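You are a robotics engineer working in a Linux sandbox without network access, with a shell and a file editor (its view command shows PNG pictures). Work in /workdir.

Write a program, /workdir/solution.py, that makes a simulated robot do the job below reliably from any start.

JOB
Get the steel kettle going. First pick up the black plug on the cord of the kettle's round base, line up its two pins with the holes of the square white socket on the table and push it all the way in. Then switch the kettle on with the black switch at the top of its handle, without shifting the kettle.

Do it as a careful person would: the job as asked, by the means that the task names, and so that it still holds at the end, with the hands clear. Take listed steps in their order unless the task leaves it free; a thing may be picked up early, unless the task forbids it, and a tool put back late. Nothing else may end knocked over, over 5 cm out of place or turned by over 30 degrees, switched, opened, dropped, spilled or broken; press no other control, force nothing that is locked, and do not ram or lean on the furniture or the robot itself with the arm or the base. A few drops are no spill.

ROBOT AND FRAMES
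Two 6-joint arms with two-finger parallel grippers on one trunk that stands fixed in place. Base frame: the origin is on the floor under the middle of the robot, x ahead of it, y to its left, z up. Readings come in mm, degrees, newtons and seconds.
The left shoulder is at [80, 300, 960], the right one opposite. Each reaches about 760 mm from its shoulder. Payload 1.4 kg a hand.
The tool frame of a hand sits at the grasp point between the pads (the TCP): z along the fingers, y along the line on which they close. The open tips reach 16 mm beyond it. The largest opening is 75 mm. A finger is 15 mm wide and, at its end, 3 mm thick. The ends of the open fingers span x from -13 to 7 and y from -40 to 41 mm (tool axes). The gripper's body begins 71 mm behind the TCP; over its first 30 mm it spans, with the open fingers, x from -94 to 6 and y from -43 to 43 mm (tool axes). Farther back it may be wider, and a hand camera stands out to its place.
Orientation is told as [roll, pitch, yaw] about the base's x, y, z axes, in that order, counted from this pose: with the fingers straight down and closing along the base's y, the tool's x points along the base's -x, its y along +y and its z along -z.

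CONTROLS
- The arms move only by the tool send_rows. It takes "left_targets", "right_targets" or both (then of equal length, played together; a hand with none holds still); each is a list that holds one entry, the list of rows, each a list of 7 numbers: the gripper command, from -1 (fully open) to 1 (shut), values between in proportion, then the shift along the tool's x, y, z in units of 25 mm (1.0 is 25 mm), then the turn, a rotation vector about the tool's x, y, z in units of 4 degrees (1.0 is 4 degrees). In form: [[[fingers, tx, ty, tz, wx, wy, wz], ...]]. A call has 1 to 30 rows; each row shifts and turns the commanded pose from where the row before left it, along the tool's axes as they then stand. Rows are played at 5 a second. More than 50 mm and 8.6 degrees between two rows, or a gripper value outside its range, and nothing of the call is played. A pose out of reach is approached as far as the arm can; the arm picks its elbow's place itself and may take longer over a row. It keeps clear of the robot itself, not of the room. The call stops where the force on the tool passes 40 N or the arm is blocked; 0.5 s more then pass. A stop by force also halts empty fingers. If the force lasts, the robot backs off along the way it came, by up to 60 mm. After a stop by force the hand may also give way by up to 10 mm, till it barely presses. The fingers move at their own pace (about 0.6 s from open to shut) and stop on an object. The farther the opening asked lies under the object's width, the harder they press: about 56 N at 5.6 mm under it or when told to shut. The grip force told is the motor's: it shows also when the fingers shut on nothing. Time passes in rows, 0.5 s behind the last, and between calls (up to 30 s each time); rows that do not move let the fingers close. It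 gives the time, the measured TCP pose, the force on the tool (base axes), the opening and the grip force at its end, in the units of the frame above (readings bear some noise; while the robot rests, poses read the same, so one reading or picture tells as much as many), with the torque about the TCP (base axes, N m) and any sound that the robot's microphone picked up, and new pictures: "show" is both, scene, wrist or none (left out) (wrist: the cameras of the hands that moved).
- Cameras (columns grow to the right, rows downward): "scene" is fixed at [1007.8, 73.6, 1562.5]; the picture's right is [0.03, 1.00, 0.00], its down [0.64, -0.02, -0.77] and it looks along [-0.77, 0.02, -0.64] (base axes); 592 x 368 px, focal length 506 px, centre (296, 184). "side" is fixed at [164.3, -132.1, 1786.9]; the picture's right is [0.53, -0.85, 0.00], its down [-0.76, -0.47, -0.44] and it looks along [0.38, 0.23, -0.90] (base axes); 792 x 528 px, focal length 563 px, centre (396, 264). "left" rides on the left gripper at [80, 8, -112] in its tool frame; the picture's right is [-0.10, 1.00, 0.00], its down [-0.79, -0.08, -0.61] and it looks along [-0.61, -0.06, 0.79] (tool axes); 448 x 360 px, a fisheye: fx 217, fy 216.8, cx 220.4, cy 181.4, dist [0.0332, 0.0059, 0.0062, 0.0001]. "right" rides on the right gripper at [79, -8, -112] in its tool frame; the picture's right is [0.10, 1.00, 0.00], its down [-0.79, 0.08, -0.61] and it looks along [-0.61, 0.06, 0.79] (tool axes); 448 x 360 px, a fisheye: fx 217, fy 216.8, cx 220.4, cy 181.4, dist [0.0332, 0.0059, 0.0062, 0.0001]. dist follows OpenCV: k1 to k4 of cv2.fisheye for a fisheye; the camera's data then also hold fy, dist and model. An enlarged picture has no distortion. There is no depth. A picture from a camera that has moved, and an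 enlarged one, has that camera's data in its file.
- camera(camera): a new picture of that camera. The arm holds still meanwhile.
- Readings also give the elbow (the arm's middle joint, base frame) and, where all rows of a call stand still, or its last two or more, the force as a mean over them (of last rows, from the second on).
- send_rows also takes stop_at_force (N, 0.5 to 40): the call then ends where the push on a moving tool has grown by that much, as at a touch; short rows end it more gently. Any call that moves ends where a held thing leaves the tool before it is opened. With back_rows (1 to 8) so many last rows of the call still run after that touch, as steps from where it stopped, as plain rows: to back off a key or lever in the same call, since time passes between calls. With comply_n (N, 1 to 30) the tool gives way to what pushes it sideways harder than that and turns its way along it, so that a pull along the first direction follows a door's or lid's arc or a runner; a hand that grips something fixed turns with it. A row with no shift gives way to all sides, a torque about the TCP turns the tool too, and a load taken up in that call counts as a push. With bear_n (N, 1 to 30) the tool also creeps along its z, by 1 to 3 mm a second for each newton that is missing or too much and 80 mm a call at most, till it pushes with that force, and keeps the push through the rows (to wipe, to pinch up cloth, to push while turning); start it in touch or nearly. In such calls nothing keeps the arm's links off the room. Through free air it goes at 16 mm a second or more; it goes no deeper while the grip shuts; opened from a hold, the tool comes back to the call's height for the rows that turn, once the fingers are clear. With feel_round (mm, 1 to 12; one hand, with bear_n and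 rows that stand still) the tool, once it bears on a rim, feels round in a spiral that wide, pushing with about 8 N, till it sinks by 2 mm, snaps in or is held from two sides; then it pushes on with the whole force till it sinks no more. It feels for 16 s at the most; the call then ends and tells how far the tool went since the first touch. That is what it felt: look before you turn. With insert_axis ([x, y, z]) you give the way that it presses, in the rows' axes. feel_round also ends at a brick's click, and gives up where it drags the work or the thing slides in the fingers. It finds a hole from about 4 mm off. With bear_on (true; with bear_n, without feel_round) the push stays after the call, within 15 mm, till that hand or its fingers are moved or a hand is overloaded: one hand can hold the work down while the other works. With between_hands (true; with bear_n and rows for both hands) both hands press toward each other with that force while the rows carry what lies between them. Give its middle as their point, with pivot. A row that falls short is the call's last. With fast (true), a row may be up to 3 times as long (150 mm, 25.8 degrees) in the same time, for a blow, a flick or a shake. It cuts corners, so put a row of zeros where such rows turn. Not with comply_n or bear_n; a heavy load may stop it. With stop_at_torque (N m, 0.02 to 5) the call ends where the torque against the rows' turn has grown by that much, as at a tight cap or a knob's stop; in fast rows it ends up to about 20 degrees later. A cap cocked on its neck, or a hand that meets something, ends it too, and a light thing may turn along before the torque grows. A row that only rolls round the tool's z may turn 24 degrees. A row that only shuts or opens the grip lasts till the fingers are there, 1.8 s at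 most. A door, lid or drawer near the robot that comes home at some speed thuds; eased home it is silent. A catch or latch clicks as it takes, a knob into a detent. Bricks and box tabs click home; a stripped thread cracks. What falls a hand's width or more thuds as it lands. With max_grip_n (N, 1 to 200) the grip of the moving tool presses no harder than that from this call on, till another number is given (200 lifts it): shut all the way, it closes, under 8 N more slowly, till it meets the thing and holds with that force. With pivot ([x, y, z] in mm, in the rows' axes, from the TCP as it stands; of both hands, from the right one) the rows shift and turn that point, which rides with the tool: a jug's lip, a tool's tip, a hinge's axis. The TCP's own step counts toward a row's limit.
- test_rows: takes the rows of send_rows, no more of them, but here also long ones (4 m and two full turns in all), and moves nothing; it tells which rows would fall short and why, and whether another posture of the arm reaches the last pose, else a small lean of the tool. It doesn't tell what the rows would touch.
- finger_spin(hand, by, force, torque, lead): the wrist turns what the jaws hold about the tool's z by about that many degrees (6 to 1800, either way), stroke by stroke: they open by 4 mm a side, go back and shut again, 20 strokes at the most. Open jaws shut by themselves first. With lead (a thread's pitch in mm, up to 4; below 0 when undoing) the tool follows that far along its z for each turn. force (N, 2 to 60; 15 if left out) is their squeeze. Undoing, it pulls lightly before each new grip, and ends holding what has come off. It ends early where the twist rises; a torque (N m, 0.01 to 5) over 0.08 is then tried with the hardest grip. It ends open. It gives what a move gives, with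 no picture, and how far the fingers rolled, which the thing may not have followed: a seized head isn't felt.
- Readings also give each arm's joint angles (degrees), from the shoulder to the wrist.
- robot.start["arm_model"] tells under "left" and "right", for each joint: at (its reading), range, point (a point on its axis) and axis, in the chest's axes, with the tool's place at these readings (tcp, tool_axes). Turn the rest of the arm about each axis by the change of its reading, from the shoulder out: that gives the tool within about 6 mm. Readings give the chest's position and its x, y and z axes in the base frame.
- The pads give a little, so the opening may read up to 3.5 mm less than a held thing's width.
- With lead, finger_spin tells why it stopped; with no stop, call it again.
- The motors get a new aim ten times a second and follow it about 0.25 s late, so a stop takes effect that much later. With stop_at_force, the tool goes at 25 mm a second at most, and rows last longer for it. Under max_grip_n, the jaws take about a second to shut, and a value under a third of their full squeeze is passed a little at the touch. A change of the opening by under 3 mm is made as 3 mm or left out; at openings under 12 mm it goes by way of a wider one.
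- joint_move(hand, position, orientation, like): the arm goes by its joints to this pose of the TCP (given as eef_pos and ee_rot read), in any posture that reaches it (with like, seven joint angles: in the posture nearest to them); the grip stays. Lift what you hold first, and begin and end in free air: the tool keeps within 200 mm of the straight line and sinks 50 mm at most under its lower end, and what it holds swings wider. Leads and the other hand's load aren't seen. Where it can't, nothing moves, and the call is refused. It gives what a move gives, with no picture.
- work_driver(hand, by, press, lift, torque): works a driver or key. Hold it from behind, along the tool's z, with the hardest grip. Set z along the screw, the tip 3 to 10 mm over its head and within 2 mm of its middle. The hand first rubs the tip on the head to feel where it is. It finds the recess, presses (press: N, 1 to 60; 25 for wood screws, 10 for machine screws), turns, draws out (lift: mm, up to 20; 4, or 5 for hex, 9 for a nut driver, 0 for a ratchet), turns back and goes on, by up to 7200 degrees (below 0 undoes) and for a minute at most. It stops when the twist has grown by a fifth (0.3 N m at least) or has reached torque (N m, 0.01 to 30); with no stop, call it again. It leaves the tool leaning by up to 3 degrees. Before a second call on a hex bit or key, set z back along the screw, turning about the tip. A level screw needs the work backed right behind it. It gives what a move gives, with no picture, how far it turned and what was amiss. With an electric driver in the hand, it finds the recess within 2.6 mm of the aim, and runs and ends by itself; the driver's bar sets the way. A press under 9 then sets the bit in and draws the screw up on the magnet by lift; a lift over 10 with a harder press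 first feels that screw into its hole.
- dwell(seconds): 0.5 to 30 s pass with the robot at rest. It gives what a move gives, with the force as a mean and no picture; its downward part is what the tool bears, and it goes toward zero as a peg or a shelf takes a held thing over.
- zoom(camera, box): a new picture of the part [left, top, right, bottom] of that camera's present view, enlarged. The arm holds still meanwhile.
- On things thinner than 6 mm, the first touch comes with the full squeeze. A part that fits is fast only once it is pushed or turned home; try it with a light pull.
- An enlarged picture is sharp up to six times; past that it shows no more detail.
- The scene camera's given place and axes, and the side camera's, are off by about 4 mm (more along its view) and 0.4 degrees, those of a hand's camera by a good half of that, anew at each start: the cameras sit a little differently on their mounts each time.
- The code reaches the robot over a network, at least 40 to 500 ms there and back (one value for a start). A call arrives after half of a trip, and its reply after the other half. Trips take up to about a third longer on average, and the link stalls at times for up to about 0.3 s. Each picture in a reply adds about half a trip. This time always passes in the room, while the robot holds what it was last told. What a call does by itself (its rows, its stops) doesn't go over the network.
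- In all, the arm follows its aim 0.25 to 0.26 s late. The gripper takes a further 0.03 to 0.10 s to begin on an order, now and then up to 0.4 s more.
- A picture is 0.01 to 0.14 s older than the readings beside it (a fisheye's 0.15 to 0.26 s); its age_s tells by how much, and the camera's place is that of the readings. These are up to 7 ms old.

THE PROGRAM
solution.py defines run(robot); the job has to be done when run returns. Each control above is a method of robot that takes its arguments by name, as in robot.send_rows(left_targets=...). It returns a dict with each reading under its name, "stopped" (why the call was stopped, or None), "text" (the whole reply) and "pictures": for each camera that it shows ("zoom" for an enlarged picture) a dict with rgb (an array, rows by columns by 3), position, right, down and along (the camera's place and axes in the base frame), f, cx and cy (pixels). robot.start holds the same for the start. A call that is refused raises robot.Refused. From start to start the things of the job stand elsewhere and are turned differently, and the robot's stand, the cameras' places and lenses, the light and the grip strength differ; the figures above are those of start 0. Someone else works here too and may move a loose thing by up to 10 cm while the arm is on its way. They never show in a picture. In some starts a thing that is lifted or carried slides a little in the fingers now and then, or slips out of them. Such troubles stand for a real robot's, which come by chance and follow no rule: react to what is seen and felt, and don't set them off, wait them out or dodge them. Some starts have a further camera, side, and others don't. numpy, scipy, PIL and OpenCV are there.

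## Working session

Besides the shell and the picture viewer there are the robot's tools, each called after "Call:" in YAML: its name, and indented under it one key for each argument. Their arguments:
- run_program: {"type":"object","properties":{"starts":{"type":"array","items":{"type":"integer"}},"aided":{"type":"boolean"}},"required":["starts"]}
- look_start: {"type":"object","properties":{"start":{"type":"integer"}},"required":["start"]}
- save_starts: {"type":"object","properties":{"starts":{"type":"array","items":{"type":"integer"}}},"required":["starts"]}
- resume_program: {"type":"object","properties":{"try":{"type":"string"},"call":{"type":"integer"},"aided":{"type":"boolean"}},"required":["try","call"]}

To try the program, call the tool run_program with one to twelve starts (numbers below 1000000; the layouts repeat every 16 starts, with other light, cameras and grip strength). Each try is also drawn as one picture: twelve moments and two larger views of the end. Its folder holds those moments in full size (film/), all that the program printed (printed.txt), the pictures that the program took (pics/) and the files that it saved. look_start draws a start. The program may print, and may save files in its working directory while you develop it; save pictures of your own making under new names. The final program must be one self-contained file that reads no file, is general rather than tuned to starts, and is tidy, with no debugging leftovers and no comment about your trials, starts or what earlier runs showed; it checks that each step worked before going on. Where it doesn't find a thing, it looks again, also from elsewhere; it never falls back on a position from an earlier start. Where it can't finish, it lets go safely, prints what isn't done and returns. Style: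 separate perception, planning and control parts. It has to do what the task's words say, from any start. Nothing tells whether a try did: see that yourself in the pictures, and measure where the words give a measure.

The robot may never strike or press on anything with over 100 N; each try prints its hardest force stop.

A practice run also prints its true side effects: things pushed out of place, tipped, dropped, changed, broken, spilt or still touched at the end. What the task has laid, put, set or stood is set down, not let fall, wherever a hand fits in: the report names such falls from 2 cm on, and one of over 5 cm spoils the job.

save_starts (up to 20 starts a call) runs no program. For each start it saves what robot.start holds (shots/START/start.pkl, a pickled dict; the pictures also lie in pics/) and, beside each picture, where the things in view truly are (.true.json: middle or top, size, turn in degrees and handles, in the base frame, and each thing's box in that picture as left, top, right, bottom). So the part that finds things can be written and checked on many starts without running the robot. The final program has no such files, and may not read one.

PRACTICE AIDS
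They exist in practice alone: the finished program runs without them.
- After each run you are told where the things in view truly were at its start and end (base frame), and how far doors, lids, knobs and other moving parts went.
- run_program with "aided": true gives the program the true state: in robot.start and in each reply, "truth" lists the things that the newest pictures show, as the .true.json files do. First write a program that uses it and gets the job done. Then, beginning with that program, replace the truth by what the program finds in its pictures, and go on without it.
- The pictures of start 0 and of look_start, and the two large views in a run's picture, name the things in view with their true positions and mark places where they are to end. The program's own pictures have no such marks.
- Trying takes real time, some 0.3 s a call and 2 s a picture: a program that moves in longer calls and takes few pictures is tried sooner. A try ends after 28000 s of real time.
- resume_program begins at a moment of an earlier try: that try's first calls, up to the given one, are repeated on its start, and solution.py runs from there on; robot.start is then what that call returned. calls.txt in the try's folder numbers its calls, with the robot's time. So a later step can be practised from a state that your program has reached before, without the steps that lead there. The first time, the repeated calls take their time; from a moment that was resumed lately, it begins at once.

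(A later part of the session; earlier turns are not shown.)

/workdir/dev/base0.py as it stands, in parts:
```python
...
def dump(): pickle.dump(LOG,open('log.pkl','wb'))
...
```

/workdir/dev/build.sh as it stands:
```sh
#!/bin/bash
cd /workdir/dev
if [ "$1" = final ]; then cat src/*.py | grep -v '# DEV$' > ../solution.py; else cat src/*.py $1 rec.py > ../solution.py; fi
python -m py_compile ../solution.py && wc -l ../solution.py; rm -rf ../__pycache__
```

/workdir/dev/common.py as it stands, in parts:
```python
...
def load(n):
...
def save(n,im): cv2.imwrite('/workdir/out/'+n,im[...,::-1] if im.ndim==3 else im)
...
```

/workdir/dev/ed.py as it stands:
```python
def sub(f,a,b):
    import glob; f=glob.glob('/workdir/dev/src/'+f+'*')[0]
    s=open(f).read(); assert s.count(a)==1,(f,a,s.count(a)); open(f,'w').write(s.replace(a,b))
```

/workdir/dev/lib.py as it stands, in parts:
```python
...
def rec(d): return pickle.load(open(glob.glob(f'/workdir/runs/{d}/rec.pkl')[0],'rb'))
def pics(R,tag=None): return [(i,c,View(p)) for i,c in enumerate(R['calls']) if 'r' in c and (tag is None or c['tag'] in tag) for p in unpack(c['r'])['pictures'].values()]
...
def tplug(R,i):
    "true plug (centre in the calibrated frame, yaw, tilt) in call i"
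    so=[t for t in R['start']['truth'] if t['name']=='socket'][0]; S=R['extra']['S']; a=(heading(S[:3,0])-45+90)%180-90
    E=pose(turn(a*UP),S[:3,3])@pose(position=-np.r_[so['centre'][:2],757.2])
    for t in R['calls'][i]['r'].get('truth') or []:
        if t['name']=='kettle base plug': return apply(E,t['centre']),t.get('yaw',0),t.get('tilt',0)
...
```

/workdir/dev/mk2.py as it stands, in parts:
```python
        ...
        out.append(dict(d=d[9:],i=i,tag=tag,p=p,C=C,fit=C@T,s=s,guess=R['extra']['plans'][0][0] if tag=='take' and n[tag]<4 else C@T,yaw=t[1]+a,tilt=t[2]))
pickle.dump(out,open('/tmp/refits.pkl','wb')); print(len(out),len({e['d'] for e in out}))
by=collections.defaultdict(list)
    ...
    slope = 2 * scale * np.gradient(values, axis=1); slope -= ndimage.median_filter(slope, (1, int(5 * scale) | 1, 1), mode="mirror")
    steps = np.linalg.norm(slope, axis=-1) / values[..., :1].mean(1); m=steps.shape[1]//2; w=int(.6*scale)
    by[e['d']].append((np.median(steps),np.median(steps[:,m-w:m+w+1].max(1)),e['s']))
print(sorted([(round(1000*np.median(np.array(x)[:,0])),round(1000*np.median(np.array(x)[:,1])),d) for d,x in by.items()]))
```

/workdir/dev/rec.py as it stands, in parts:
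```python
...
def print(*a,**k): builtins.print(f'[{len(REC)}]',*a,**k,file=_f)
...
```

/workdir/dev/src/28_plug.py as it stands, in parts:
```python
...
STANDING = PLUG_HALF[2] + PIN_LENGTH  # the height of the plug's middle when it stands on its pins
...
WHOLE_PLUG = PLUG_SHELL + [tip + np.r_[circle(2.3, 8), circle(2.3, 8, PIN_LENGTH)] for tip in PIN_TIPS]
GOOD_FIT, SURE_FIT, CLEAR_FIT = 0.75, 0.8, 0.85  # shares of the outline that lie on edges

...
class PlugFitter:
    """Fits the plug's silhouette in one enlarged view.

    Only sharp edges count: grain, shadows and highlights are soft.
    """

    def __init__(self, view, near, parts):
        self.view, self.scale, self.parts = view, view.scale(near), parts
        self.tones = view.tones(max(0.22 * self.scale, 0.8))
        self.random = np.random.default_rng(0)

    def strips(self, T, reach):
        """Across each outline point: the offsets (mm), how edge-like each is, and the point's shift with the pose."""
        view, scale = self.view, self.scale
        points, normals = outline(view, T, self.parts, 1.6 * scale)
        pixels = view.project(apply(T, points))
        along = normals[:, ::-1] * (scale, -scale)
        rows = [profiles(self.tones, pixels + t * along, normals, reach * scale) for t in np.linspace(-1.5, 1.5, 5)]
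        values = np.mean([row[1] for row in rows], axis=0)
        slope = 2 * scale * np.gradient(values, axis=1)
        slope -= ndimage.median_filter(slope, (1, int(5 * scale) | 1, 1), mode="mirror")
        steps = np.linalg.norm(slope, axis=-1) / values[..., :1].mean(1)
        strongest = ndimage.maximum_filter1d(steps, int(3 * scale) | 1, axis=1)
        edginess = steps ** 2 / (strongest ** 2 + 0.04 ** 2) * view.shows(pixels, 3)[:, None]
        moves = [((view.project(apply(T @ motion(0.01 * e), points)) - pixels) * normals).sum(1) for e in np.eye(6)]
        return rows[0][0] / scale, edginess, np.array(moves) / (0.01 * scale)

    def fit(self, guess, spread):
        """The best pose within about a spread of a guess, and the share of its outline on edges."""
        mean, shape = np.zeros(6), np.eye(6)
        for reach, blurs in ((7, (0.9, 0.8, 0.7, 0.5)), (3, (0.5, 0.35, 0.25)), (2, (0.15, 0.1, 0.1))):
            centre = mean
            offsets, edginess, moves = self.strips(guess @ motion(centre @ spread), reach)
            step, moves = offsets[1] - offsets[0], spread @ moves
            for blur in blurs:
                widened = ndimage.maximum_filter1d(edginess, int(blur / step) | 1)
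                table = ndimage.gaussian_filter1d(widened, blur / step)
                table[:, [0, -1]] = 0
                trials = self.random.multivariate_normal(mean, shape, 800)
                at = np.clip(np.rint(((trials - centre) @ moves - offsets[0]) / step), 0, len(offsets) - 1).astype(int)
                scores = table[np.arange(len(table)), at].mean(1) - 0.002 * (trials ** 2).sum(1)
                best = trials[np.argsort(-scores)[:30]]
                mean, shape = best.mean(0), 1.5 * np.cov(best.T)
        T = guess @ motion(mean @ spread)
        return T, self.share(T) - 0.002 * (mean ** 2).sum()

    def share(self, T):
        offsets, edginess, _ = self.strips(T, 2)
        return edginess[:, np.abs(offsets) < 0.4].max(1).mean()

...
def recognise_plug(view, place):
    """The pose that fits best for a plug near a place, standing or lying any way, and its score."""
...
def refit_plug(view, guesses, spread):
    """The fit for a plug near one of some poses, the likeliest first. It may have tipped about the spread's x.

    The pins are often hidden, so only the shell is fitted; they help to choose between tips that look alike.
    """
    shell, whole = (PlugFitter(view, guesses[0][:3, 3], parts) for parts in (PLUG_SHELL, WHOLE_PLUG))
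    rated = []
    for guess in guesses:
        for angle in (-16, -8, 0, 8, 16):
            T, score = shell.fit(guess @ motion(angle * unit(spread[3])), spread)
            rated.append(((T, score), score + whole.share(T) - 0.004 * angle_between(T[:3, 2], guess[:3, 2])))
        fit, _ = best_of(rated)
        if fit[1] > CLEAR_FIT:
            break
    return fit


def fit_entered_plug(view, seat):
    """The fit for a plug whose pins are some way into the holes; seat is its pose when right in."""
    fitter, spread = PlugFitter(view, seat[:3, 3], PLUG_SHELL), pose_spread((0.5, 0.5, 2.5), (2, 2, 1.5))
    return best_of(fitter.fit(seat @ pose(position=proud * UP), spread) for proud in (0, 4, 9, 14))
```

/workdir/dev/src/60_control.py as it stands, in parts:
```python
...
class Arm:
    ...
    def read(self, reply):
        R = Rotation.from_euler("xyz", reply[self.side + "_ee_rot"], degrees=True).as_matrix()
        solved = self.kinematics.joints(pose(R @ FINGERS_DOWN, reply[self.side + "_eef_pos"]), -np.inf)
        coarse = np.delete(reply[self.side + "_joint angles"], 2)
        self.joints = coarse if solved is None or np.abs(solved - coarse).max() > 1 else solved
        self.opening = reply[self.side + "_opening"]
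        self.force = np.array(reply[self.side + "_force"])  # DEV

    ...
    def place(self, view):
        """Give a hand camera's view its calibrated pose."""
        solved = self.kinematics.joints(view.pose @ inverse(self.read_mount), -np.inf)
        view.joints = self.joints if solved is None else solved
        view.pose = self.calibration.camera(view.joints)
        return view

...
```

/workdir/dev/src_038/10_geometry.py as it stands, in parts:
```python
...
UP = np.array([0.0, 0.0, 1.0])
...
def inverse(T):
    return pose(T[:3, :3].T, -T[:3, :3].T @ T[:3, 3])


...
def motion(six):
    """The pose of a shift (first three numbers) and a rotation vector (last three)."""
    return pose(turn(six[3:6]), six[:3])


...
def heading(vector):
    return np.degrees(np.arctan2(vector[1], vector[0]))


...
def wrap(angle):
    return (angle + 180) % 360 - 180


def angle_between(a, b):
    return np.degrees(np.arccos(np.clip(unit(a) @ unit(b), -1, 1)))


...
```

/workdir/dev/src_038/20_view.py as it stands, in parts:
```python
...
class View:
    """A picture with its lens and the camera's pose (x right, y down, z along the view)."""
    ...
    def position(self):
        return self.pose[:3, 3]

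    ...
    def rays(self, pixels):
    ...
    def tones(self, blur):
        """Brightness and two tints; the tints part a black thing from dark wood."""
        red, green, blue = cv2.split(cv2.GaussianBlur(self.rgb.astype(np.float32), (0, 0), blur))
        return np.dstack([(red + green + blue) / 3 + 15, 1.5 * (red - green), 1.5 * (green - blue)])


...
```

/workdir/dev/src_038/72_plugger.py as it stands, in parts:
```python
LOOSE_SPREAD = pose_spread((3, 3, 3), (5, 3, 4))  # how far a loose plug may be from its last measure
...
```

```bash
cd /workdir/dev && cat > e7.py <<'E'
from lib import *
import sys
from multiprocessing import Pool
src=open('src/28_plug.py').read()
D=pickle.load(open('/tmp/refits.pkl','rb'))
hard={'3035','400','233','228','3028','231','240','3009','286','227','3016','405','245','3018'}
D=[e for e in D if e['d'] in hard] if sys.argv[1]=='hard' else D
def one(k):
    e=D[k]; v=View(dict(e['p'],rgb=cv2.imdecode(e['p']['rgb'],1))); v.pose=e['C']
    g=e['guess']@motion(np.random.default_rng(k).normal(size=6)*(1,1,1,2,1,1))
    T,s=refit_plug(v,[g],LOOSE_SPREAD)
    return s,abs(wrap(heading(T[:3,0])-e['yaw'])),abs(angle_between(T[:3,2],UP)-e['tilt'])
for var in sys.argv[2:]:
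    s=src
    if var!='now': s=s.replace('(strongest ** 2 + 0.04 ** 2)',f'(strongest ** 2 + max(0.04,{var}*np.median(steps)) ** 2)'); assert s!=src
    exec(s)
    with Pool(2) as p: r=np.array(p.map(one,range(len(D))))
    err=np.hypot(r[:,1],r[:,2]); print(var,len(D),'err mean',err.mean().round(2),'>5:',(err>5).sum(),'>8:',(err>8).sum(),'score',np.percentile(r[:,0],[0,5,50]).round(2))
    for d in ('3035','400'): print('   ',d,*[f"{r[k,0]:.2f}/{err[k]:.0f}" for k in range(len(D)) if D[k]['d']==d])
    print('    bad',*[f"{D[k]['d']}:{D[k]['i']}{D[k]['tag'][0]} {r[k,0]:.2f}/{err[k]:.0f}" for k in range(len(D)) if err[k]>7])
E
OMP_NUM_THREADS=1 timeout 570 python e7.py hard now 2 3 5
```

```text
now 145 err mean 2.09 >5: 13 >8: 9 score [0.75 0.82 0.94]
    3035 0.82/12 0.94/1 0.79/6 0.81/5 0.82/14 0.86/10 0.94/0 0.88/4
    400 0.97/1 0.96/0 0.94/1 0.83/3 0.81/28 0.83/11 0.90/8 0.84/5 0.86/12 0.95/2
    bad 233:50t 0.80/17 400:52t 0.81/28 400:55t 0.83/11 400:59c 0.90/8 400:64p 0.86/12 3028:52t 0.75/9 3028:54t 0.76/24 3035:41t 0.82/12 3035:49t 0.82/14 3035:52t 0.86/10
2 145 err mean 1.21 >5: 5 >8: 1 score [0.61 0.77 0.89]
    3035 0.90/1 0.87/1 0.90/0 0.61/6 0.64/7 0.72/4 0.86/1 0.81/4
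    400 0.88/1 0.85/0 0.83/1 0.77/1 0.83/1 0.69/7 0.93/1 0.74/5 0.74/12 0.90/2
    bad 400:64p 0.74/12 3035:49t 0.64/7
3 145 err mean 1.12 >5: 3 >8: 0 score [0.53 0.71 0.84]
    3035 0.85/1 0.82/1 0.85/0 0.53/7 0.54/7 0.72/1 0.82/1 0.72/4
    400 0.81/1 0.78/0 0.75/1 0.68/1 0.75/2 0.60/7 0.89/1 0.80/1 0.65/4 0.83/2
    bad 3035:49t 0.54/7
5 145 err mean 1.14 >5: 3 >8: 1 score [0.45 0.55 0.72]
    3035 0.77/1 0.70/1 0.76/0 0.75/0 0.52/10 0.62/2 0.72/1 0.56/1
    400 0.67/1 0.64/0 0.62/1 0.54/1 0.62/1 0.45/7 0.80/1 0.65/1 0.51/6 0.68/1
    bad 400:55t 0.45/7 3035:49t 0.52/10
```

```bash
cd /workdir/dev && cat > mk3.py <<'E'
from lib import *
out=[]
for f in sorted(glob.glob('/workdir/runs/0[24][0-7]_*/rec.pkl')+glob.glob('/workdir/runs/03[78]_*/rec.pkl')):
    d=f.split('/')[-2]; R=rec(d)
    if 'truth' not in R['start'] or 'plans' not in R['extra']: continue
    F={e[0]:e[1:] for e in R['extra'].get('fits',[]) if len(e)==5}; n=collections.Counter(); S=R['extra']['S']; a=(heading(S[:3,0])-45+90)%180-90
    for i,c,v in pics(R,('plug','free')):
        if i not in F: continue
        tag,T,s,C=F[i]; t=tplug(R,i); v.pose=C; p=[p for p in c['r']['pictures'].values()][0]
        if tag=='free':
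            if s>.6 and t is not None: out.append(dict(d=d[9:],i=i,kind='free',p=p,C=C,fit=C@T,s=s,z=t[0][2]-S[2,3]))
            continue
        ray=v.rays(np.array(v.size)/2); place=v.position+ray*(S[2,3]-37.2+STANDING-v.position[2])/ray[2]
        dist=999 if t is None else np.linalg.norm(place[:2]-t[0][:2])
        kind='false' if dist>60 else None if dist>20 else 'up' if t[2]<30 else 'lying'
        if kind is None or n[kind]>={'false':5,'up':3,'lying':6}[kind]: continue
        n[kind]+=1; out.append(dict(d=d[9:],i=i,kind=kind,p=p,C=C,place=place,s=s,yaw=t and t[1]+a,tilt=t and t[2]))
pickle.dump(out,open('/tmp/recs.pkl','wb')); print(collections.Counter(e['kind'] for e in out))
E
python mk3.py; cat > e8.py <<'E'
from lib import *
import sys
from multiprocessing import Pool
src=open('src/28_plug.py').read()
D=[e for e in pickle.load(open('/tmp/recs.pkl','rb'))]
def one(k):
    e=D[k]; v=View(dict(e['p'],rgb=cv2.imdecode(e['p']['rgb'],1))); v.pose=e['C']
    if e['kind']=='free':
        T,s=fit_entered_plug(v,e['fit']); return s,abs((inverse(e['fit'])@T)[2,3])*10
    T,s=recognise_plug(v,e['place'])
    if e['kind']=='false': return s,0
    dt=angle_between(T[:3,2],UP)-e['tilt']
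    return s,np.hypot(wrap(heading(T[:3,0])-e['yaw']),dt) if e['kind']=='up' else abs(dt)
for var in sys.argv[1:]:
    s=src
    if var!='now': s=s.replace('(strongest ** 2 + 0.04 ** 2)',f'(strongest ** 2 + max(0.04,{var}*np.median(steps)) ** 2)').replace('0.75, 0.8, 0.85','0.65, 0.7, 0.77'); assert s!=src
    exec(s)
    with Pool(2) as p: r=np.array(p.map(one,range(len(D)),2))
    np.save(f'/tmp/e8_{var}.npy',r); print('==',var)
    for kind in ('up','lying','false','free'):
        m=np.array([e['kind']==kind for e in D]); good=m&(r[:,1]<12)
        print(kind,m.sum(),'score',np.percentile(r[good,0],[0,2,10,50,90,98,100]).round(2),'err',r[good,1].mean().round(1),'wrong',*[f"{D[k]['d']}:{r[k,0]:.2f}/{r[k,1]:.0f}" for k in np.where(m&~good)[0]],flush=True)
E
OMP_NUM_THREADS=1 python e8.py now 2 3 > /tmp/e8.txt 2>&1; cat /tmp/e8.txt
```

```text
Counter({'up': 171, 'free': 60, 'false': 35, 'lying': 31})
Still running in the background as job /tmp/bash_jobs.1000/d93b6566d834 (pid 3455).
```

```bash
for i in $(seq 56); do [ -f /tmp/bash_jobs.1000/d93b6566d834/rc ] && break; sleep 10; done; cat /tmp/e8.txt
```

```text
== now
up 171 score [0.78 0.83 0.86 0.91 0.94 0.95 0.96] err 1.2 wrong 228:0.83/179 230:0.86/180 239:0.73/98 240:0.77/180 400:0.81/180 3024:0.80/180 3028:0.85/179 3028:0.82/27
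lying 31 score [0.74 0.75 0.76 0.86 0.92 0.94 0.96] err 2.0 wrong 858041:0.64/55 3035:0.75/30 3035:0.79/38 3035:0.80/88 3035:0.85/40
false 35 score [0.45 0.46 0.49 0.61 0.7  0.74 0.75] err 0.0 wrong
free 60 score [0.83 0.83 0.85 0.93 0.96 0.97 0.97] err 1.7 wrong
== 2
up 171 score [0.63 0.71 0.75 0.82 0.89 0.93 0.94] err 1.2 wrong 224:0.79/180 228:0.66/180 230:0.68/180 239:0.59/99 240:0.64/180 3024:0.67/180 3028:0.76/179
lying 31 score [0.56 0.58 0.62 0.78 0.87 0.87 0.87] err 2.1 wrong 858041:0.56/54 3033:0.67/17 3035:0.58/88 3035:0.69/39
false 35 score [0.43 0.44 0.45 0.53 0.61 0.63 0.65] err 0.0 wrong
free 60 score [0.67 0.71 0.79 0.88 0.94 0.95 0.96] err 1.8 wrong
== 3
up 171 score [0.47 0.57 0.63 0.74 0.83 0.87 0.89] err 1.2 wrong 228:0.54/180 239:0.47/100 240:0.52/180 3024:0.60/180 3028:0.69/179
lying 31 score [0.43 0.48 0.56 0.69 0.79 0.8  0.8 ] err 1.9 wrong 858041:0.46/56 3033:0.58/17 3035:0.41/45 3035:0.55/37 3035:0.52/47 3035:0.58/39
false 35 score [0.3  0.31 0.34 0.44 0.52 0.57 0.57] err 0.0 wrong
free 60 score [0.51 0.56 0.71 0.84 0.92 0.94 0.95] err 1.8 wrong
```

```bash
cd /workdir/dev && python - <<'E'
from ed import sub
sub('28','''    Only sharp edges count: grain, shadows and highlights are soft.
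''','''    Only sharp edges count: wood grain, shadows and highlights are soft.
    Strictly, an edge must also stand out well from the picture's noise.
''')
sub('28','''        self.random = np.random.default_rng(0)

    def strips(self, T, reach):''','''        self.noise = self.scale * np.median(np.linalg.norm(np.gradient(self.tones[::8], axis=1), axis=-1))
        self.random = np.random.default_rng(0)

    def strips(self, T, reach, strict=True):''')
sub('28','''        steps = np.linalg.norm(slope, axis=-1) / values[..., :1].mean(1)
''','''        steps = np.linalg.norm(slope, axis=-1)
        faint = np.maximum(0.04 * values[..., :1].mean(1), 3 * self.noise if strict else 0)
''')
sub('28','(strongest ** 2 + 0.04 ** 2)','(strongest ** 2 + faint ** 2)')
sub('28','''        return T, self.share(T) - 0.002''','''        return T, self.share(T, strict=False) - 0.002''')
sub('28','''    def share(self, T):
        offsets, edginess, _ = self.strips(T, 2)''','''    def share(self, T, strict=True):
        offsets, edginess, _ = self.strips(T, 2, strict)''')
sub('28','''            rated.append(((T, score), score + whole.share(T) - 0.004 * angle_between(T[:3, 2], guess[:3, 2])))
''','''            tip = angle_between(T[:3, 2], guess[:3, 2])
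            rated.append(((T, score), (score + shell.share(T)) / 2 + whole.share(T) - 0.004 * tip))
''')
E
sed -i "s|^    if var!='now': s=s.replace.*|    if var!='now': s=s.replace('3 * self.noise',f'{var} * self.noise'); assert s!=src|" e7.py e8.py
OMP_NUM_THREADS=1 timeout 570 python e7.py hard 2 now 4.5 7
```

```text
2 145 err mean 1.18 >5: 3 >8: 0 score [0.79 0.87 0.94]
    3035 0.97/1 0.94/1 0.97/0 0.79/7 0.80/8 0.92/1 0.94/0 0.88/0
    400 0.97/1 0.95/0 0.94/1 0.92/1 0.94/1 0.87/7 0.96/1 0.93/1 0.85/4 0.95/2
    bad 3035:49t 0.80/8
now 145 err mean 1.16 >5: 3 >8: 2 score [0.82 0.88 0.95]
    3035 0.98/1 0.94/0 0.97/0 0.96/1 0.85/11 0.90/0 0.94/1 0.90/3
    400 0.97/1 0.96/0 0.93/1 0.92/1 0.95/1 0.88/7 0.96/1 0.93/0 0.84/8 0.95/2
    bad 400:64p 0.84/8 3035:49t 0.85/11
4.5 145 err mean 1.08 >5: 1 >8: 1 score [0.82 0.87 0.94]
    3035 0.97/1 0.92/0 0.96/0 0.94/1 0.85/9 0.90/1 0.94/0 0.86/3
    400 0.97/1 0.95/0 0.93/1 0.91/1 0.94/1 0.90/2 0.96/1 0.92/1 0.83/2 0.95/2
    bad 3035:49t 0.85/9
7 145 err mean 1.17 >5: 2 >8: 0 score [0.8  0.86 0.94]
    3035 0.97/1 0.93/0 0.95/0 0.94/1 0.83/3 0.89/2 0.93/0 0.87/3
    400 0.97/1 0.95/0 0.92/1 0.91/1 0.93/1 0.86/6 0.96/1 0.84/8 0.80/3 0.95/1
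    bad 400:61p 0.84/8
```

```bash
cd /workdir/dev && python - <<'E'
from ed import sub
sub('28','3 * self.noise','4.5 * self.noise')
E
sed -i "s|^src=open('src/28_plug.py').read()|import os; src=open(os.environ.get('SRC','src')+'/28_plug.py').read()|" e7.py e8.py
export OMP_NUM_THREADS=1; (python e7.py all now | grep -v '^    [34]'; SRC=src_038 python e7.py all now | grep -v '^    [34]'; python e8.py now) > /tmp/e9.txt 2>&1; cat /tmp/e9.txt
```

```text
now 595 err mean 0.96 >5: 3 >8: 0 score [0.6  0.88 0.94]
    bad
now 595 err mean 1.22 >5: 18 >8: 12 score [0.63 0.87 0.94]
    bad 233:48t 0.87/8 233:50t 0.80/7 244:50t 0.76/13 334:89c 0.65/9 400:50t 0.83/12 400:52t 0.83/29 400:55t 0.79/16 400:59c 0.89/8 400:61p 0.84/9 400:64p 0.86/12 3024:49t 0.76/8 3028:52t 0.76/11 3028:54t 0.76/16 3035:45t 0.75/8 3035:49t 0.81/16 3035:52t 0.85/15
== now
up 171 score [0.79 0.83 0.86 0.9  0.94 0.95 0.96] err 1.3 wrong 224:0.85/13 228:0.84/179 239:0.71/217 240:0.78/180 3028:0.84/179
lying 31 score [0.73 0.74 0.76 0.87 0.92 0.94 0.95] err 2.4 wrong 858041:0.64/54 3035:0.74/43 3035:0.82/37 3035:0.79/88 3035:0.78/38
false 35 score [0.45 0.46 0.49 0.59 0.67 0.76 0.8 ] err 0.0 wrong
free 60 score [0.82 0.84 0.85 0.93 0.96 0.97 0.97] err 2.1 wrong
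```

```bash
cd /workdir/dev && rm -rf src_043 && cp -r src src_043 && ./build.sh final && python lint.py; awk 'length>120{print FILENAME": "FNR}' ../solution.py; grep -nE 'DEV|TAG|EXTRA|truth|open\(|pickle' ../solution.py; md5sum ../solution.py; python -c "
import random; r=random.Random(7); print([16*r.randrange(400,62000)+k for k in range(16)])"
```

```text
1767 ../solution.py
unused []
undefined set()
1104 46 print(f"{step} broke off: {failure}.")
1762 61 print("The plug is in and the kettle's lamp is lit.")
1764 49 print(f"Not done: {undone} ({failure}).")
97bdc28f17c49d2f41bf48dda96cd2ec  ../solution.py
[345952, 164577, 420402, 688947, 57028, 82357, 867574, 568311, 105096, 389849, 617498, 67227, 960300, 538493, 231534, 45727]
```

Call:
run_program:
  starts: [345952,164577,420402,688947,57028,82357,867574,568311]

```text
start 345952: the program ran to its end; ended at 186 s after 114 calls; force stops 0; side effects: none; picture: runs/043_start345952/film.png
truly, at the start (base frame, mm): kettle base plug middle [430.0, 157.0, 741.0], turned 32.0 degrees; socket middle [502.0, -78.0, 746.0], turned -135.0 degrees; kettle switch middle [543.0, 235.0, 922.0], turned to -0.0 degrees (shut 0.0, open 12.0); kettle lid middle [476.0, 303.0, 923.0], turned to -0.0 degrees (shut 0.0, open 85.0); teaspoon middle [288.0, 249.0, 727.0], turned -129.0 degrees; steel kettle middle [489.0, 289.0, 831.0], turned -45.0 degrees; kettle base middle [474.0, 304.0, 733.0], turned -135.0 degrees; sponge middle [237.0, 124.0, 736.0]; kettle base cord middle [465.0, 129.0, 740.0]; small purple bottle cap middle [534.0, 470.0, 786.0], turned -135.0 degrees; small purple bottle middle [534.0, 470.0, 755.0], turned -135.0 degrees; small blue stapler arm middle [668.0, 237.0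, 741.0], turned to -0.0 degrees (shut 0.0, open 13.0); small blue stapler middle [668.0, 237.0, 730.0], turned -100.0 degrees; sugar box lid middle [633.0, 46.0, 786.0], turned -127.0 degrees; sugar box middle [633.0, 46.0, 754.0], turned -127.0 degrees
truly, at the end (base frame, mm): kettle base plug middle [502.0, -78.0, 760.0], turned -135.0 degrees; socket middle [502.0, -78.0, 746.0], turned -135.0 degrees; kettle switch middle [543.0, 235.0, 917.0], turned to 12.0 degrees (shut 0.0, open 12.0); kettle lid middle [476.0, 302.0, 923.0], turned to -0.0 degrees (shut 0.0, open 85.0); sponge middle [237.0, 124.0, 736.0]; teaspoon middle [288.0, 249.0, 727.0], turned -129.0 degrees; kettle base cord middle [452.0, 69.0, 739.0]; steel kettle middle [489.0, 288.0, 831.0], turned -45.0 degrees; kettle base middle [474.0, 303.0, 733.0], turned -135.0 degrees; sugar box lid middle [633.0, 46.0, 786.0], turned -127.0 degrees; sugar box middle [633.0, 46.0, 754.0], turned -127.0 degrees
truly, parts that move: kettle switch turns from 0 (shut) to 12 (open) degrees: -0 at the start, -0 to 12 on the way, 12 at the end; kettle lid turns from 0 (shut) to 85 (open) degrees: -0 at the start, -0 to -0 on the way, -0 at the end; small blue stapler arm turns from 0 (shut) to 13 (open) degrees: -0 at the start, -0 to -0 on the way, -0 at the end
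The plug is in and the kettle's lamp is lit.

start 164577: the program ran to its end; ended at 164 s after 107 calls; force stops 0; side effects: none; picture: runs/043_start164577/film.png
truly, at the start (base frame, mm): kettle base plug middle [284.0, 132.0, 741.0], turned -74.0 degrees; socket middle [431.0, -7.0, 746.0], turned -135.0 degrees; kettle switch middle [472.0, 305.0, 922.0], turned to -0.0 degrees (shut 0.0, open 12.0); steel kettle middle [418.0, 359.0, 831.0], turned -45.0 degrees; kettle lid middle [405.0, 374.0, 923.0], turned to -0.0 degrees (shut 0.0, open 85.0); small blue stapler arm middle [598.0, 308.0, 741.0], turned to -0.0 degrees (shut 0.0, open 13.0); small blue stapler middle [598.0, 308.0, 730.0], turned -100.0 degrees; kettle base middle [403.0, 375.0, 733.0], turned -135.0 degrees; sugar box lid middle [562.0, 117.0, 786.0], turned -127.0 degrees; black mesh pen cup middle [675.0, 230.0, 769.0], turned -135.0 degrees; sugar box middle [562.0, 117.0, 754.0], turned -127.0 degrees; small pink-lidded box lid middle [700.0, 403.0, 761.0], turned -163.0 degrees; kettle base cord middle [331.0, 175.0, 730.0]; small pink-lidded box middle [700.0, 403.0, 741.0], turned -163.0 degrees; small purple bottle middle [463.0, 541.0, 755.0], turned -135.0 degrees; teaspoon middle [218.0, 320.0, 727.0], turned -129.0 degrees
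truly, at the end (base frame, mm): kettle base plug middle [431.0, -7.0, 760.0], turned -135.0 degrees; socket middle [431.0, -7.0, 746.0], turned -135.0 degrees; kettle switch middle [472.0, 307.0, 917.0], turned to 12.0 degrees (shut 0.0, open 12.0); kettle lid middle [405.0, 374.0, 923.0], turned to -0.0 degrees (shut 0.0, open 85.0); kettle base cord middle [398.0, 147.0, 732.0]; sponge middle [166.0, 194.0, 736.0]; steel kettle middle [419.0, 359.0, 831.0], turned -45.0 degrees; sugar box lid middle [562.0, 117.0, 786.0], turned -127.0 degrees; teaspoon middle [218.0, 320.0, 727.0], turned -129.0 degrees; sugar box middle [562.0, 117.0, 754.0], turned -127.0 degrees; kettle base middle [403.0, 374.0, 733.0], turned -135.0 degrees; small blue stapler arm middle [598.0, 308.0, 741.0], turned to -0.0 degrees (shut 0.0, open 13.0)
truly, parts that move: kettle switch turns from 0 (shut) to 12 (open) degrees: -0 at the start, -0 to 12 on the way, 12 at the end; kettle lid turns from 0 (shut) to 85 (open) degrees: -0 at the start, -0 to -0 on the way, -0 at the end; small blue stapler arm turns from 0 (shut) to 13 (open) degrees: -0 at the start, -0 to -0 on the way, -0 at the end
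The plug is in and the kettle's lamp is lit.

start 420402: the program ran to its end; ended at 219 s after 112 calls; force stops 0; side effects: none; picture: runs/043_start420402/film.png
truly, at the start (base frame, mm): kettle base plug middle [422.0, 160.0, 741.0], turned -39.0 degrees; socket middle [467.0, 28.0, 746.0], turned -135.0 degrees; kettle switch middle [508.0, 341.0, 922.0], turned to -0.0 degrees (shut 0.0, open 12.0); kettle lid middle [440.0, 409.0, 923.0], turned to -0.0 degrees (shut 0.0, open 85.0); teaspoon middle [253.0, 355.0, 727.0], turned -129.0 degrees; steel kettle middle [454.0, 395.0, 831.0], turned -45.0 degrees; sponge middle [202.0, 230.0, 736.0]; kettle base cord middle [419.0, 195.0, 730.0]; kettle base middle [438.0, 410.0, 733.0], turned -135.0 degrees; sugar box lid middle [598.0, 152.0, 786.0], turned -127.0 degrees; small purple bottle cap middle [499.0, 576.0, 786.0], turned -135.0 degrees; sugar box middle [598.0, 152.0, 754.0], turned -127.0 degrees; small blue stapler arm middle [633.0, 343.0, 741.0], turned to -0.0 degrees (shut 0.0, open 13.0); small purple bottle middle [499.0, 576.0, 755.0], turned -135.0 degrees; small blue stapler middle [633.0, 343.0, 730.0], turned -100.0 degrees; black mesh pen cup middle [711.0, 265.0, 769.0], turned -135.0 degrees
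truly, at the end (base frame, mm): kettle base plug middle [467.0, 28.0, 760.0], turned -135.0 degrees; socket middle [467.0, 28.0, 746.0], turned -135.0 degrees; kettle switch middle [507.0, 342.0, 917.0], turned to 12.0 degrees (shut 0.0, open 12.0); kettle base cord middle [415.0, 173.0, 734.0]; sponge middle [202.0, 230.0, 736.0]; kettle lid middle [441.0, 409.0, 923.0], turned to -0.0 degrees (shut 0.0, open 85.0); teaspoon middle [253.0, 355.0, 727.0], turned -129.0 degrees; sugar box lid middle [598.0, 152.0, 786.0], turned -127.0 degrees; steel kettle middle [454.0, 394.0, 831.0], turned -45.0 degrees; sugar box middle [598.0, 152.0, 754.0], turned -127.0 degrees; kettle base middle [438.0, 410.0, 733.0], turned -135.0 degrees
truly, parts that move: kettle switch turns from 0 (shut) to 12 (open) degrees: -0 at the start, -0 to 12 on the way, 12 at the end; kettle lid turns from 0 (shut) to 85 (open) degrees: -0 at the start, -0 to -0 on the way, -0 at the end; small blue stapler arm turns from 0 (shut) to 13 (open) degrees: -0 at the start, -0 to -0 on the way, -0 at the end
The plug is in and the kettle's lamp is lit.

start 688947: the program ran to its end; ended at 209 s after 110 calls; force stops 0; side effects: none; picture: runs/043_start688947/film.png
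truly, at the start (base frame, mm): kettle base plug middle [282.0, 186.0, 741.0], turned 64.0 degrees; socket middle [431.0, -7.0, 746.0], turned -135.0 degrees; kettle switch middle [472.0, 305.0, 922.0], turned to -0.0 degrees (shut 0.0, open 12.0); kettle lid middle [405.0, 374.0, 923.0], turned to -0.0 degrees (shut 0.0, open 85.0); steel kettle middle [418.0, 359.0, 831.0], turned -45.0 degrees; small blue stapler arm middle [598.0, 308.0, 741.0], turned to -0.0 degrees (shut 0.0, open 13.0); kettle base middle [403.0, 375.0, 733.0], turned -135.0 degrees; small blue stapler middle [598.0, 308.0, 730.0], turned -100.0 degrees; sugar box lid middle [562.0, 117.0, 786.0], turned -127.0 degrees; kettle base cord middle [368.0, 184.0, 735.0]; black mesh pen cup middle [675.0, 230.0, 769.0], turned -135.0 degrees; sugar box middle [562.0, 117.0, 754.0], turned -127.0 degrees; small pink-lidded box lid middle [700.0, 403.0, 761.0], turned -163.0 degrees; small pink-lidded box middle [700.0, 403.0, 741.0], turned -163.0 degrees; teaspoon middle [218.0, 320.0, 727.0], turned -129.0 degrees; patterned mug middle [620.0, 585.0, 763.0], turned -20.0 degrees
truly, at the end (base frame, mm): kettle base plug middle [431.0, -7.0, 760.0], turned -135.0 degrees; socket middle [431.0, -7.0, 746.0], turned -135.0 degrees; kettle switch middle [472.0, 306.0, 917.0], turned to 12.0 degrees (shut 0.0, open 12.0); kettle lid middle [405.0, 373.0, 923.0], turned to -0.0 degrees (shut 0.0, open 85.0); kettle base cord middle [379.0, 140.0, 739.0]; sponge middle [166.0, 194.0, 736.0]; steel kettle middle [418.0, 359.0, 831.0], turned -45.0 degrees; sugar box lid middle [562.0, 117.0, 786.0], turned -127.0 degrees; teaspoon middle [218.0, 320.0, 727.0], turned -129.0 degrees; sugar box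 middle [562.0, 117.0, 754.0], turned -127.0 degrees; kettle base middle [403.0, 374.0, 733.0], turned -135.0 degrees; small blue stapler arm middle [598.0, 308.0, 741.0], turned to -0.0 degrees (shut 0.0, open 13.0); small blue stapler middle [598.0, 308.0, 730.0], turned -100.0 degrees
truly, parts that move: kettle switch turns from 0 (shut) to 12 (open) degrees: -0 at the start, -0 to 12 on the way, 12 at the end; kettle lid turns from 0 (shut) to 85 (open) degrees: -0 at the start, -0 to -0 on the way, -0 at the end; small blue stapler arm turns from 0 (shut) to 13 (open) degrees: -0 at the start, -0 to -0 on the way, -0 at the end
The plug is in and the kettle's lamp is lit.

start 57028: the program ran to its end; ended at 246 s after 133 calls; force stops 0; side effects: none; picture: runs/043_start57028/film.png
truly, at the start (base frame, mm): kettle base plug middle [357.0, 206.0, 741.0], turned 25.0 degrees; socket middle [467.0, -42.0, 746.0], turned -135.0 degrees; kettle switch middle [508.0, 270.0, 922.0], turned to -0.0 degrees (shut 0.0, open 12.0); kettle lid middle [440.0, 338.0, 923.0], turned to -0.0 degrees (shut 0.0, open 85.0); steel kettle middle [454.0, 324.0, 831.0], turned -45.0 degrees; teaspoon middle [253.0, 284.0, 727.0], turned -129.0 degrees; kettle base middle [438.0, 339.0, 733.0], turned -135.0 degrees; kettle base cord middle [396.0, 160.0, 733.0]; sponge middle [202.0, 159.0, 736.0]; small purple bottle cap middle [499.0, 506.0, 786.0], turned -135.0 degrees; small purple bottle middle [499.0, 506.0, 755.0], turned -135.0 degrees; small blue stapler arm middle [633.0, 273.0, 741.0], turned to -0.0 degrees (shut 0.0, open 13.0); small blue stapler middle [633.0, 272.0, 730.0], turned -100.0 degrees; sugar box lid middle [598.0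, 81.0, 786.0], turned -127.0 degrees; sugar box middle [598.0, 81.0, 754.0], turned -127.0 degrees; black mesh pen cup middle [711.0, 194.0, 769.0], turned -135.0 degrees
truly, at the end (base frame, mm): kettle base plug middle [467.0, -43.0, 760.0], turned -135.0 degrees; socket middle [467.0, -42.0, 746.0], turned -135.0 degrees; kettle switch middle [507.0, 271.0, 917.0], turned to 12.0 degrees (shut 0.0, open 12.0); kettle lid middle [441.0, 338.0, 923.0], turned to -0.0 degrees (shut 0.0, open 85.0); sponge middle [202.0, 159.0, 736.0]; kettle base cord middle [413.0, 104.0, 741.0]; teaspoon middle [253.0, 284.0, 727.0], turned -129.0 degrees; steel kettle middle [454.0, 323.0, 831.0], turned -45.0 degrees; kettle base middle [438.0, 339.0, 733.0], turned -135.0 degrees; sugar box lid middle [598.0, 81.0, 786.0], turned -127.0 degrees; sugar box middle [598.0, 81.0, 754.0], turned -127.0 degrees
truly, parts that move: kettle switch turns from 0 (shut) to 12 (open) degrees: -0 at the start, -0 to 12 on the way, 12 at the end; kettle lid turns from 0 (shut) to 85 (open) degrees: -0 at the start, -0 to -0 on the way, -0 at the end; small blue stapler arm turns from 0 (shut) to 13 (open) degrees: -0 at the start, -0 to -0 on the way, -0 at the end
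The plug is in and the kettle's lamp is lit.

start 82357: the program ran to its end; ended at 288 s after 148 calls; force stops 0; side effects: none; picture: runs/043_start82357/film.png
truly, at the start (base frame, mm): kettle base plug middle [391.0, 183.0, 741.0], turned 101.0 degrees; socket middle [537.0, -42.0, 746.0], turned -135.0 degrees; kettle switch middle [578.0, 270.0, 922.0], turned to -0.0 degrees (shut 0.0, open 12.0); teaspoon middle [324.0, 284.0, 727.0], turned -129.0 degrees; sponge middle [272.0, 159.0, 736.0]; kettle lid middle [511.0, 338.0, 923.0], turned to -0.0 degrees (shut 0.0, open 85.0); steel kettle middle [524.0, 324.0, 831.0], turned -45.0 degrees; kettle base middle [509.0, 339.0, 733.0], turned -135.0 degrees; kettle base cord middle [483.0, 181.0, 734.0]; small purple bottle cap middle [569.0, 506.0, 786.0], turned -135.0 degrees; small purple bottle middle [569.0, 506.0, 755.0], turned -135.0 degrees; small blue stapler arm middle [704.0, 273.0, 741.0], turned to -0.0 degrees (shut 0.0, open 13.0); small blue stapler middle [704.0, 272.0, 730.0], turned -100.0 degrees; sugar box lid middle [668.0, 81.0, 786.0], turned -127.0 degrees; sugar box middle [668.0, 81.0, 754.0], turned -127.0 degrees
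truly, at the end (base frame, mm): kettle base plug middle [537.0, -42.0, 760.0], turned -135.0 degrees; socket middle [537.0, -42.0, 746.0], turned -135.0 degrees; kettle switch middle [578.0, 271.0, 917.0], turned to 12.0 degrees (shut 0.0, open 12.0); sponge middle [272.0, 159.0, 736.0]; kettle lid middle [511.0, 338.0, 923.0], turned to -0.0 degrees (shut 0.0, open 85.0); teaspoon middle [324.0, 284.0, 727.0], turned -129.0 degrees; kettle base cord middle [511.0, 116.0, 740.0]; steel kettle middle [525.0, 324.0, 831.0], turned -45.0 degrees; kettle base middle [509.0, 339.0, 733.0], turned -135.0 degrees
truly, parts that move: kettle switch turns from 0 (shut) to 12 (open) degrees: -0 at the start, -0 to 12 on the way, 12 at the end; kettle lid turns from 0 (shut) to 85 (open) degrees: -0 at the start, -0 to -0 on the way, -0 at the end; small blue stapler arm turns from 0 (shut) to 13 (open) degrees: -0 at the start, -0 to -0 on the way, -0 at the end
The plug is in and the kettle's lamp is lit.

start 867574: the program ran to its end; ended at 198 s after 122 calls; force stops 0; side effects: none; picture: runs/043_start867574/film.png
truly, at the start (base frame, mm): kettle base plug middle [425.0, -21.0, 741.0], turned 83.0 degrees; socket middle [502.0, -78.0, 746.0], turned -135.0 degrees; kettle switch middle [543.0, 235.0, 922.0], turned to -0.0 degrees (shut 0.0, open 12.0); kettle lid middle [476.0, 303.0, 923.0], turned to -0.0 degrees (shut 0.0, open 85.0); teaspoon middle [288.0, 249.0, 727.0], turned -129.0 degrees; steel kettle middle [489.0, 289.0, 831.0], turned -45.0 degrees; kettle base middle [474.0, 304.0, 733.0], turned -135.0 degrees; sponge middle [237.0, 124.0, 736.0]; small purple bottle cap middle [534.0, 470.0, 786.0], turned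 -135.0 degrees; kettle base cord middle [475.0, 98.0, 731.0]; small purple bottle middle [534.0, 470.0, 755.0], turned -135.0 degrees; small blue stapler arm middle [668.0, 237.0, 741.0], turned to -0.0 degrees (shut 0.0, open 13.0); small blue stapler middle [668.0, 237.0, 730.0], turned -100.0 degrees; sugar box lid middle [633.0, 46.0, 786.0], turned -127.0 degrees; sugar box middle [633.0, 46.0, 754.0], turned -127.0 degrees
truly, at the end (base frame, mm): kettle base plug middle [502.0, -78.0, 760.0], turned -135.0 degrees; socket middle [502.0, -78.0, 746.0], turned -135.0 degrees; kettle switch middle [542.0, 236.0, 917.0], turned to 12.0 degrees (shut 0.0, open 12.0); kettle lid middle [476.0, 303.0, 923.0], turned to -0.0 degrees (shut 0.0, open 85.0); sponge middle [237.0, 124.0, 736.0]; teaspoon middle [288.0, 249.0, 727.0], turned -129.0 degrees; steel kettle middle [489.0, 289.0, 831.0], turned -45.0 degrees; kettle base cord middle [452.0, 73.0, 738.0]; kettle base middle [474.0, 304.0, 733.0], turned -135.0 degrees; sugar box lid middle [633.0, 46.0, 786.0], turned -127.0 degrees; sugar box middle [633.0, 46.0, 754.0], turned -127.0 degrees
truly, parts that move: kettle switch turns from 0 (shut) to 12 (open) degrees: -0 at the start, -0 to 12 on the way, 12 at the end; kettle lid turns from 0 (shut) to 85 (open) degrees: -0 at the start, -0 to -0 on the way, -0 at the end; small blue stapler arm turns from 0 (shut) to 13 (open) degrees: -0 at the start, -0 to -0 on the way, -0 at the end
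The plug is in and the kettle's lamp is lit.

start 568311: the program ran to its end; ended at 274 s after 150 calls; force stops 0; side effects: none; picture: runs/043_start568311/film.png
truly, at the start (base frame, mm): kettle base plug middle [415.0, 187.0, 741.0], turned -131.0 degrees; socket middle [467.0, -42.0, 746.0], turned -135.0 degrees; kettle switch middle [508.0, 270.0, 922.0], turned to -0.0 degrees (shut 0.0, open 12.0); kettle lid middle [440.0, 338.0, 923.0], turned to -0.0 degrees (shut 0.0, open 85.0); steel kettle middle [454.0, 324.0, 831.0], turned -45.0 degrees; teaspoon middle [253.0, 284.0, 727.0], turned -129.0 degrees; kettle base middle [438.0, 339.0, 733.0], turned -135.0 degrees; kettle base cord middle [405.0, 190.0, 729.0]; sponge middle [202.0, 159.0, 736.0]; small purple bottle cap middle [499.0, 506.0, 786.0], turned -135.0 degrees; small purple bottle middle [499.0, 506.0, 755.0], turned -135.0 degrees; small blue stapler arm middle [633.0, 273.0, 741.0], turned to -0.0 degrees (shut 0.0, open 13.0); small blue stapler middle [633.0, 272.0, 730.0], turned -100.0 degrees; sugar box lid middle [598.0, 81.0, 786.0], turned -127.0 degrees; sugar box middle [598.0, 81.0, 754.0], turned -127.0 degrees; black mesh pen cup middle [711.0, 194.0, 769.0], turned -135.0 degrees
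truly, at the end (base frame, mm): kettle base plug middle [467.0, -43.0, 760.0], turned -135.0 degrees; socket middle [467.0, -42.0, 746.0], turned -135.0 degrees; kettle switch middle [507.0, 271.0, 917.0], turned to 12.0 degrees (shut 0.0, open 12.0); kettle lid middle [441.0, 338.0, 923.0], turned to -0.0 degrees (shut 0.0, open 85.0); sponge middle [202.0, 159.0, 736.0]; kettle base cord middle [422.0, 106.0, 733.0]; steel kettle middle [454.0, 324.0, 831.0], turned -45.0 degrees; teaspoon middle [253.0, 284.0, 727.0], turned -129.0 degrees; sugar box lid middle [598.0, 81.0, 786.0], turned -127.0 degrees; kettle base middle [438.0, 339.0, 733.0], turned -135.0 degrees; sugar box middle [598.0, 81.0, 754.0], turned -127.0 degrees
truly, parts that move: kettle switch turns from 0 (shut) to 12 (open) degrees: -0 at the start, -0 to 12 on the way, 12 at the end; kettle lid turns from 0 (shut) to 85 (open) degrees: -0 at the start, -0 to -0 on the way, -0 at the end; small blue stapler arm turns from 0 (shut) to 13 (open) degrees: -0 at the start, -0 to -0 on the way, -0 at the end
Lining up broke off: stopped in row 7 (left hand): the held thing left the tool; the commanded pose is now the measured one.
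Plugging in broke off: the pins are not in the holes.
The plug is in and the kettle's lamp is lit.
```

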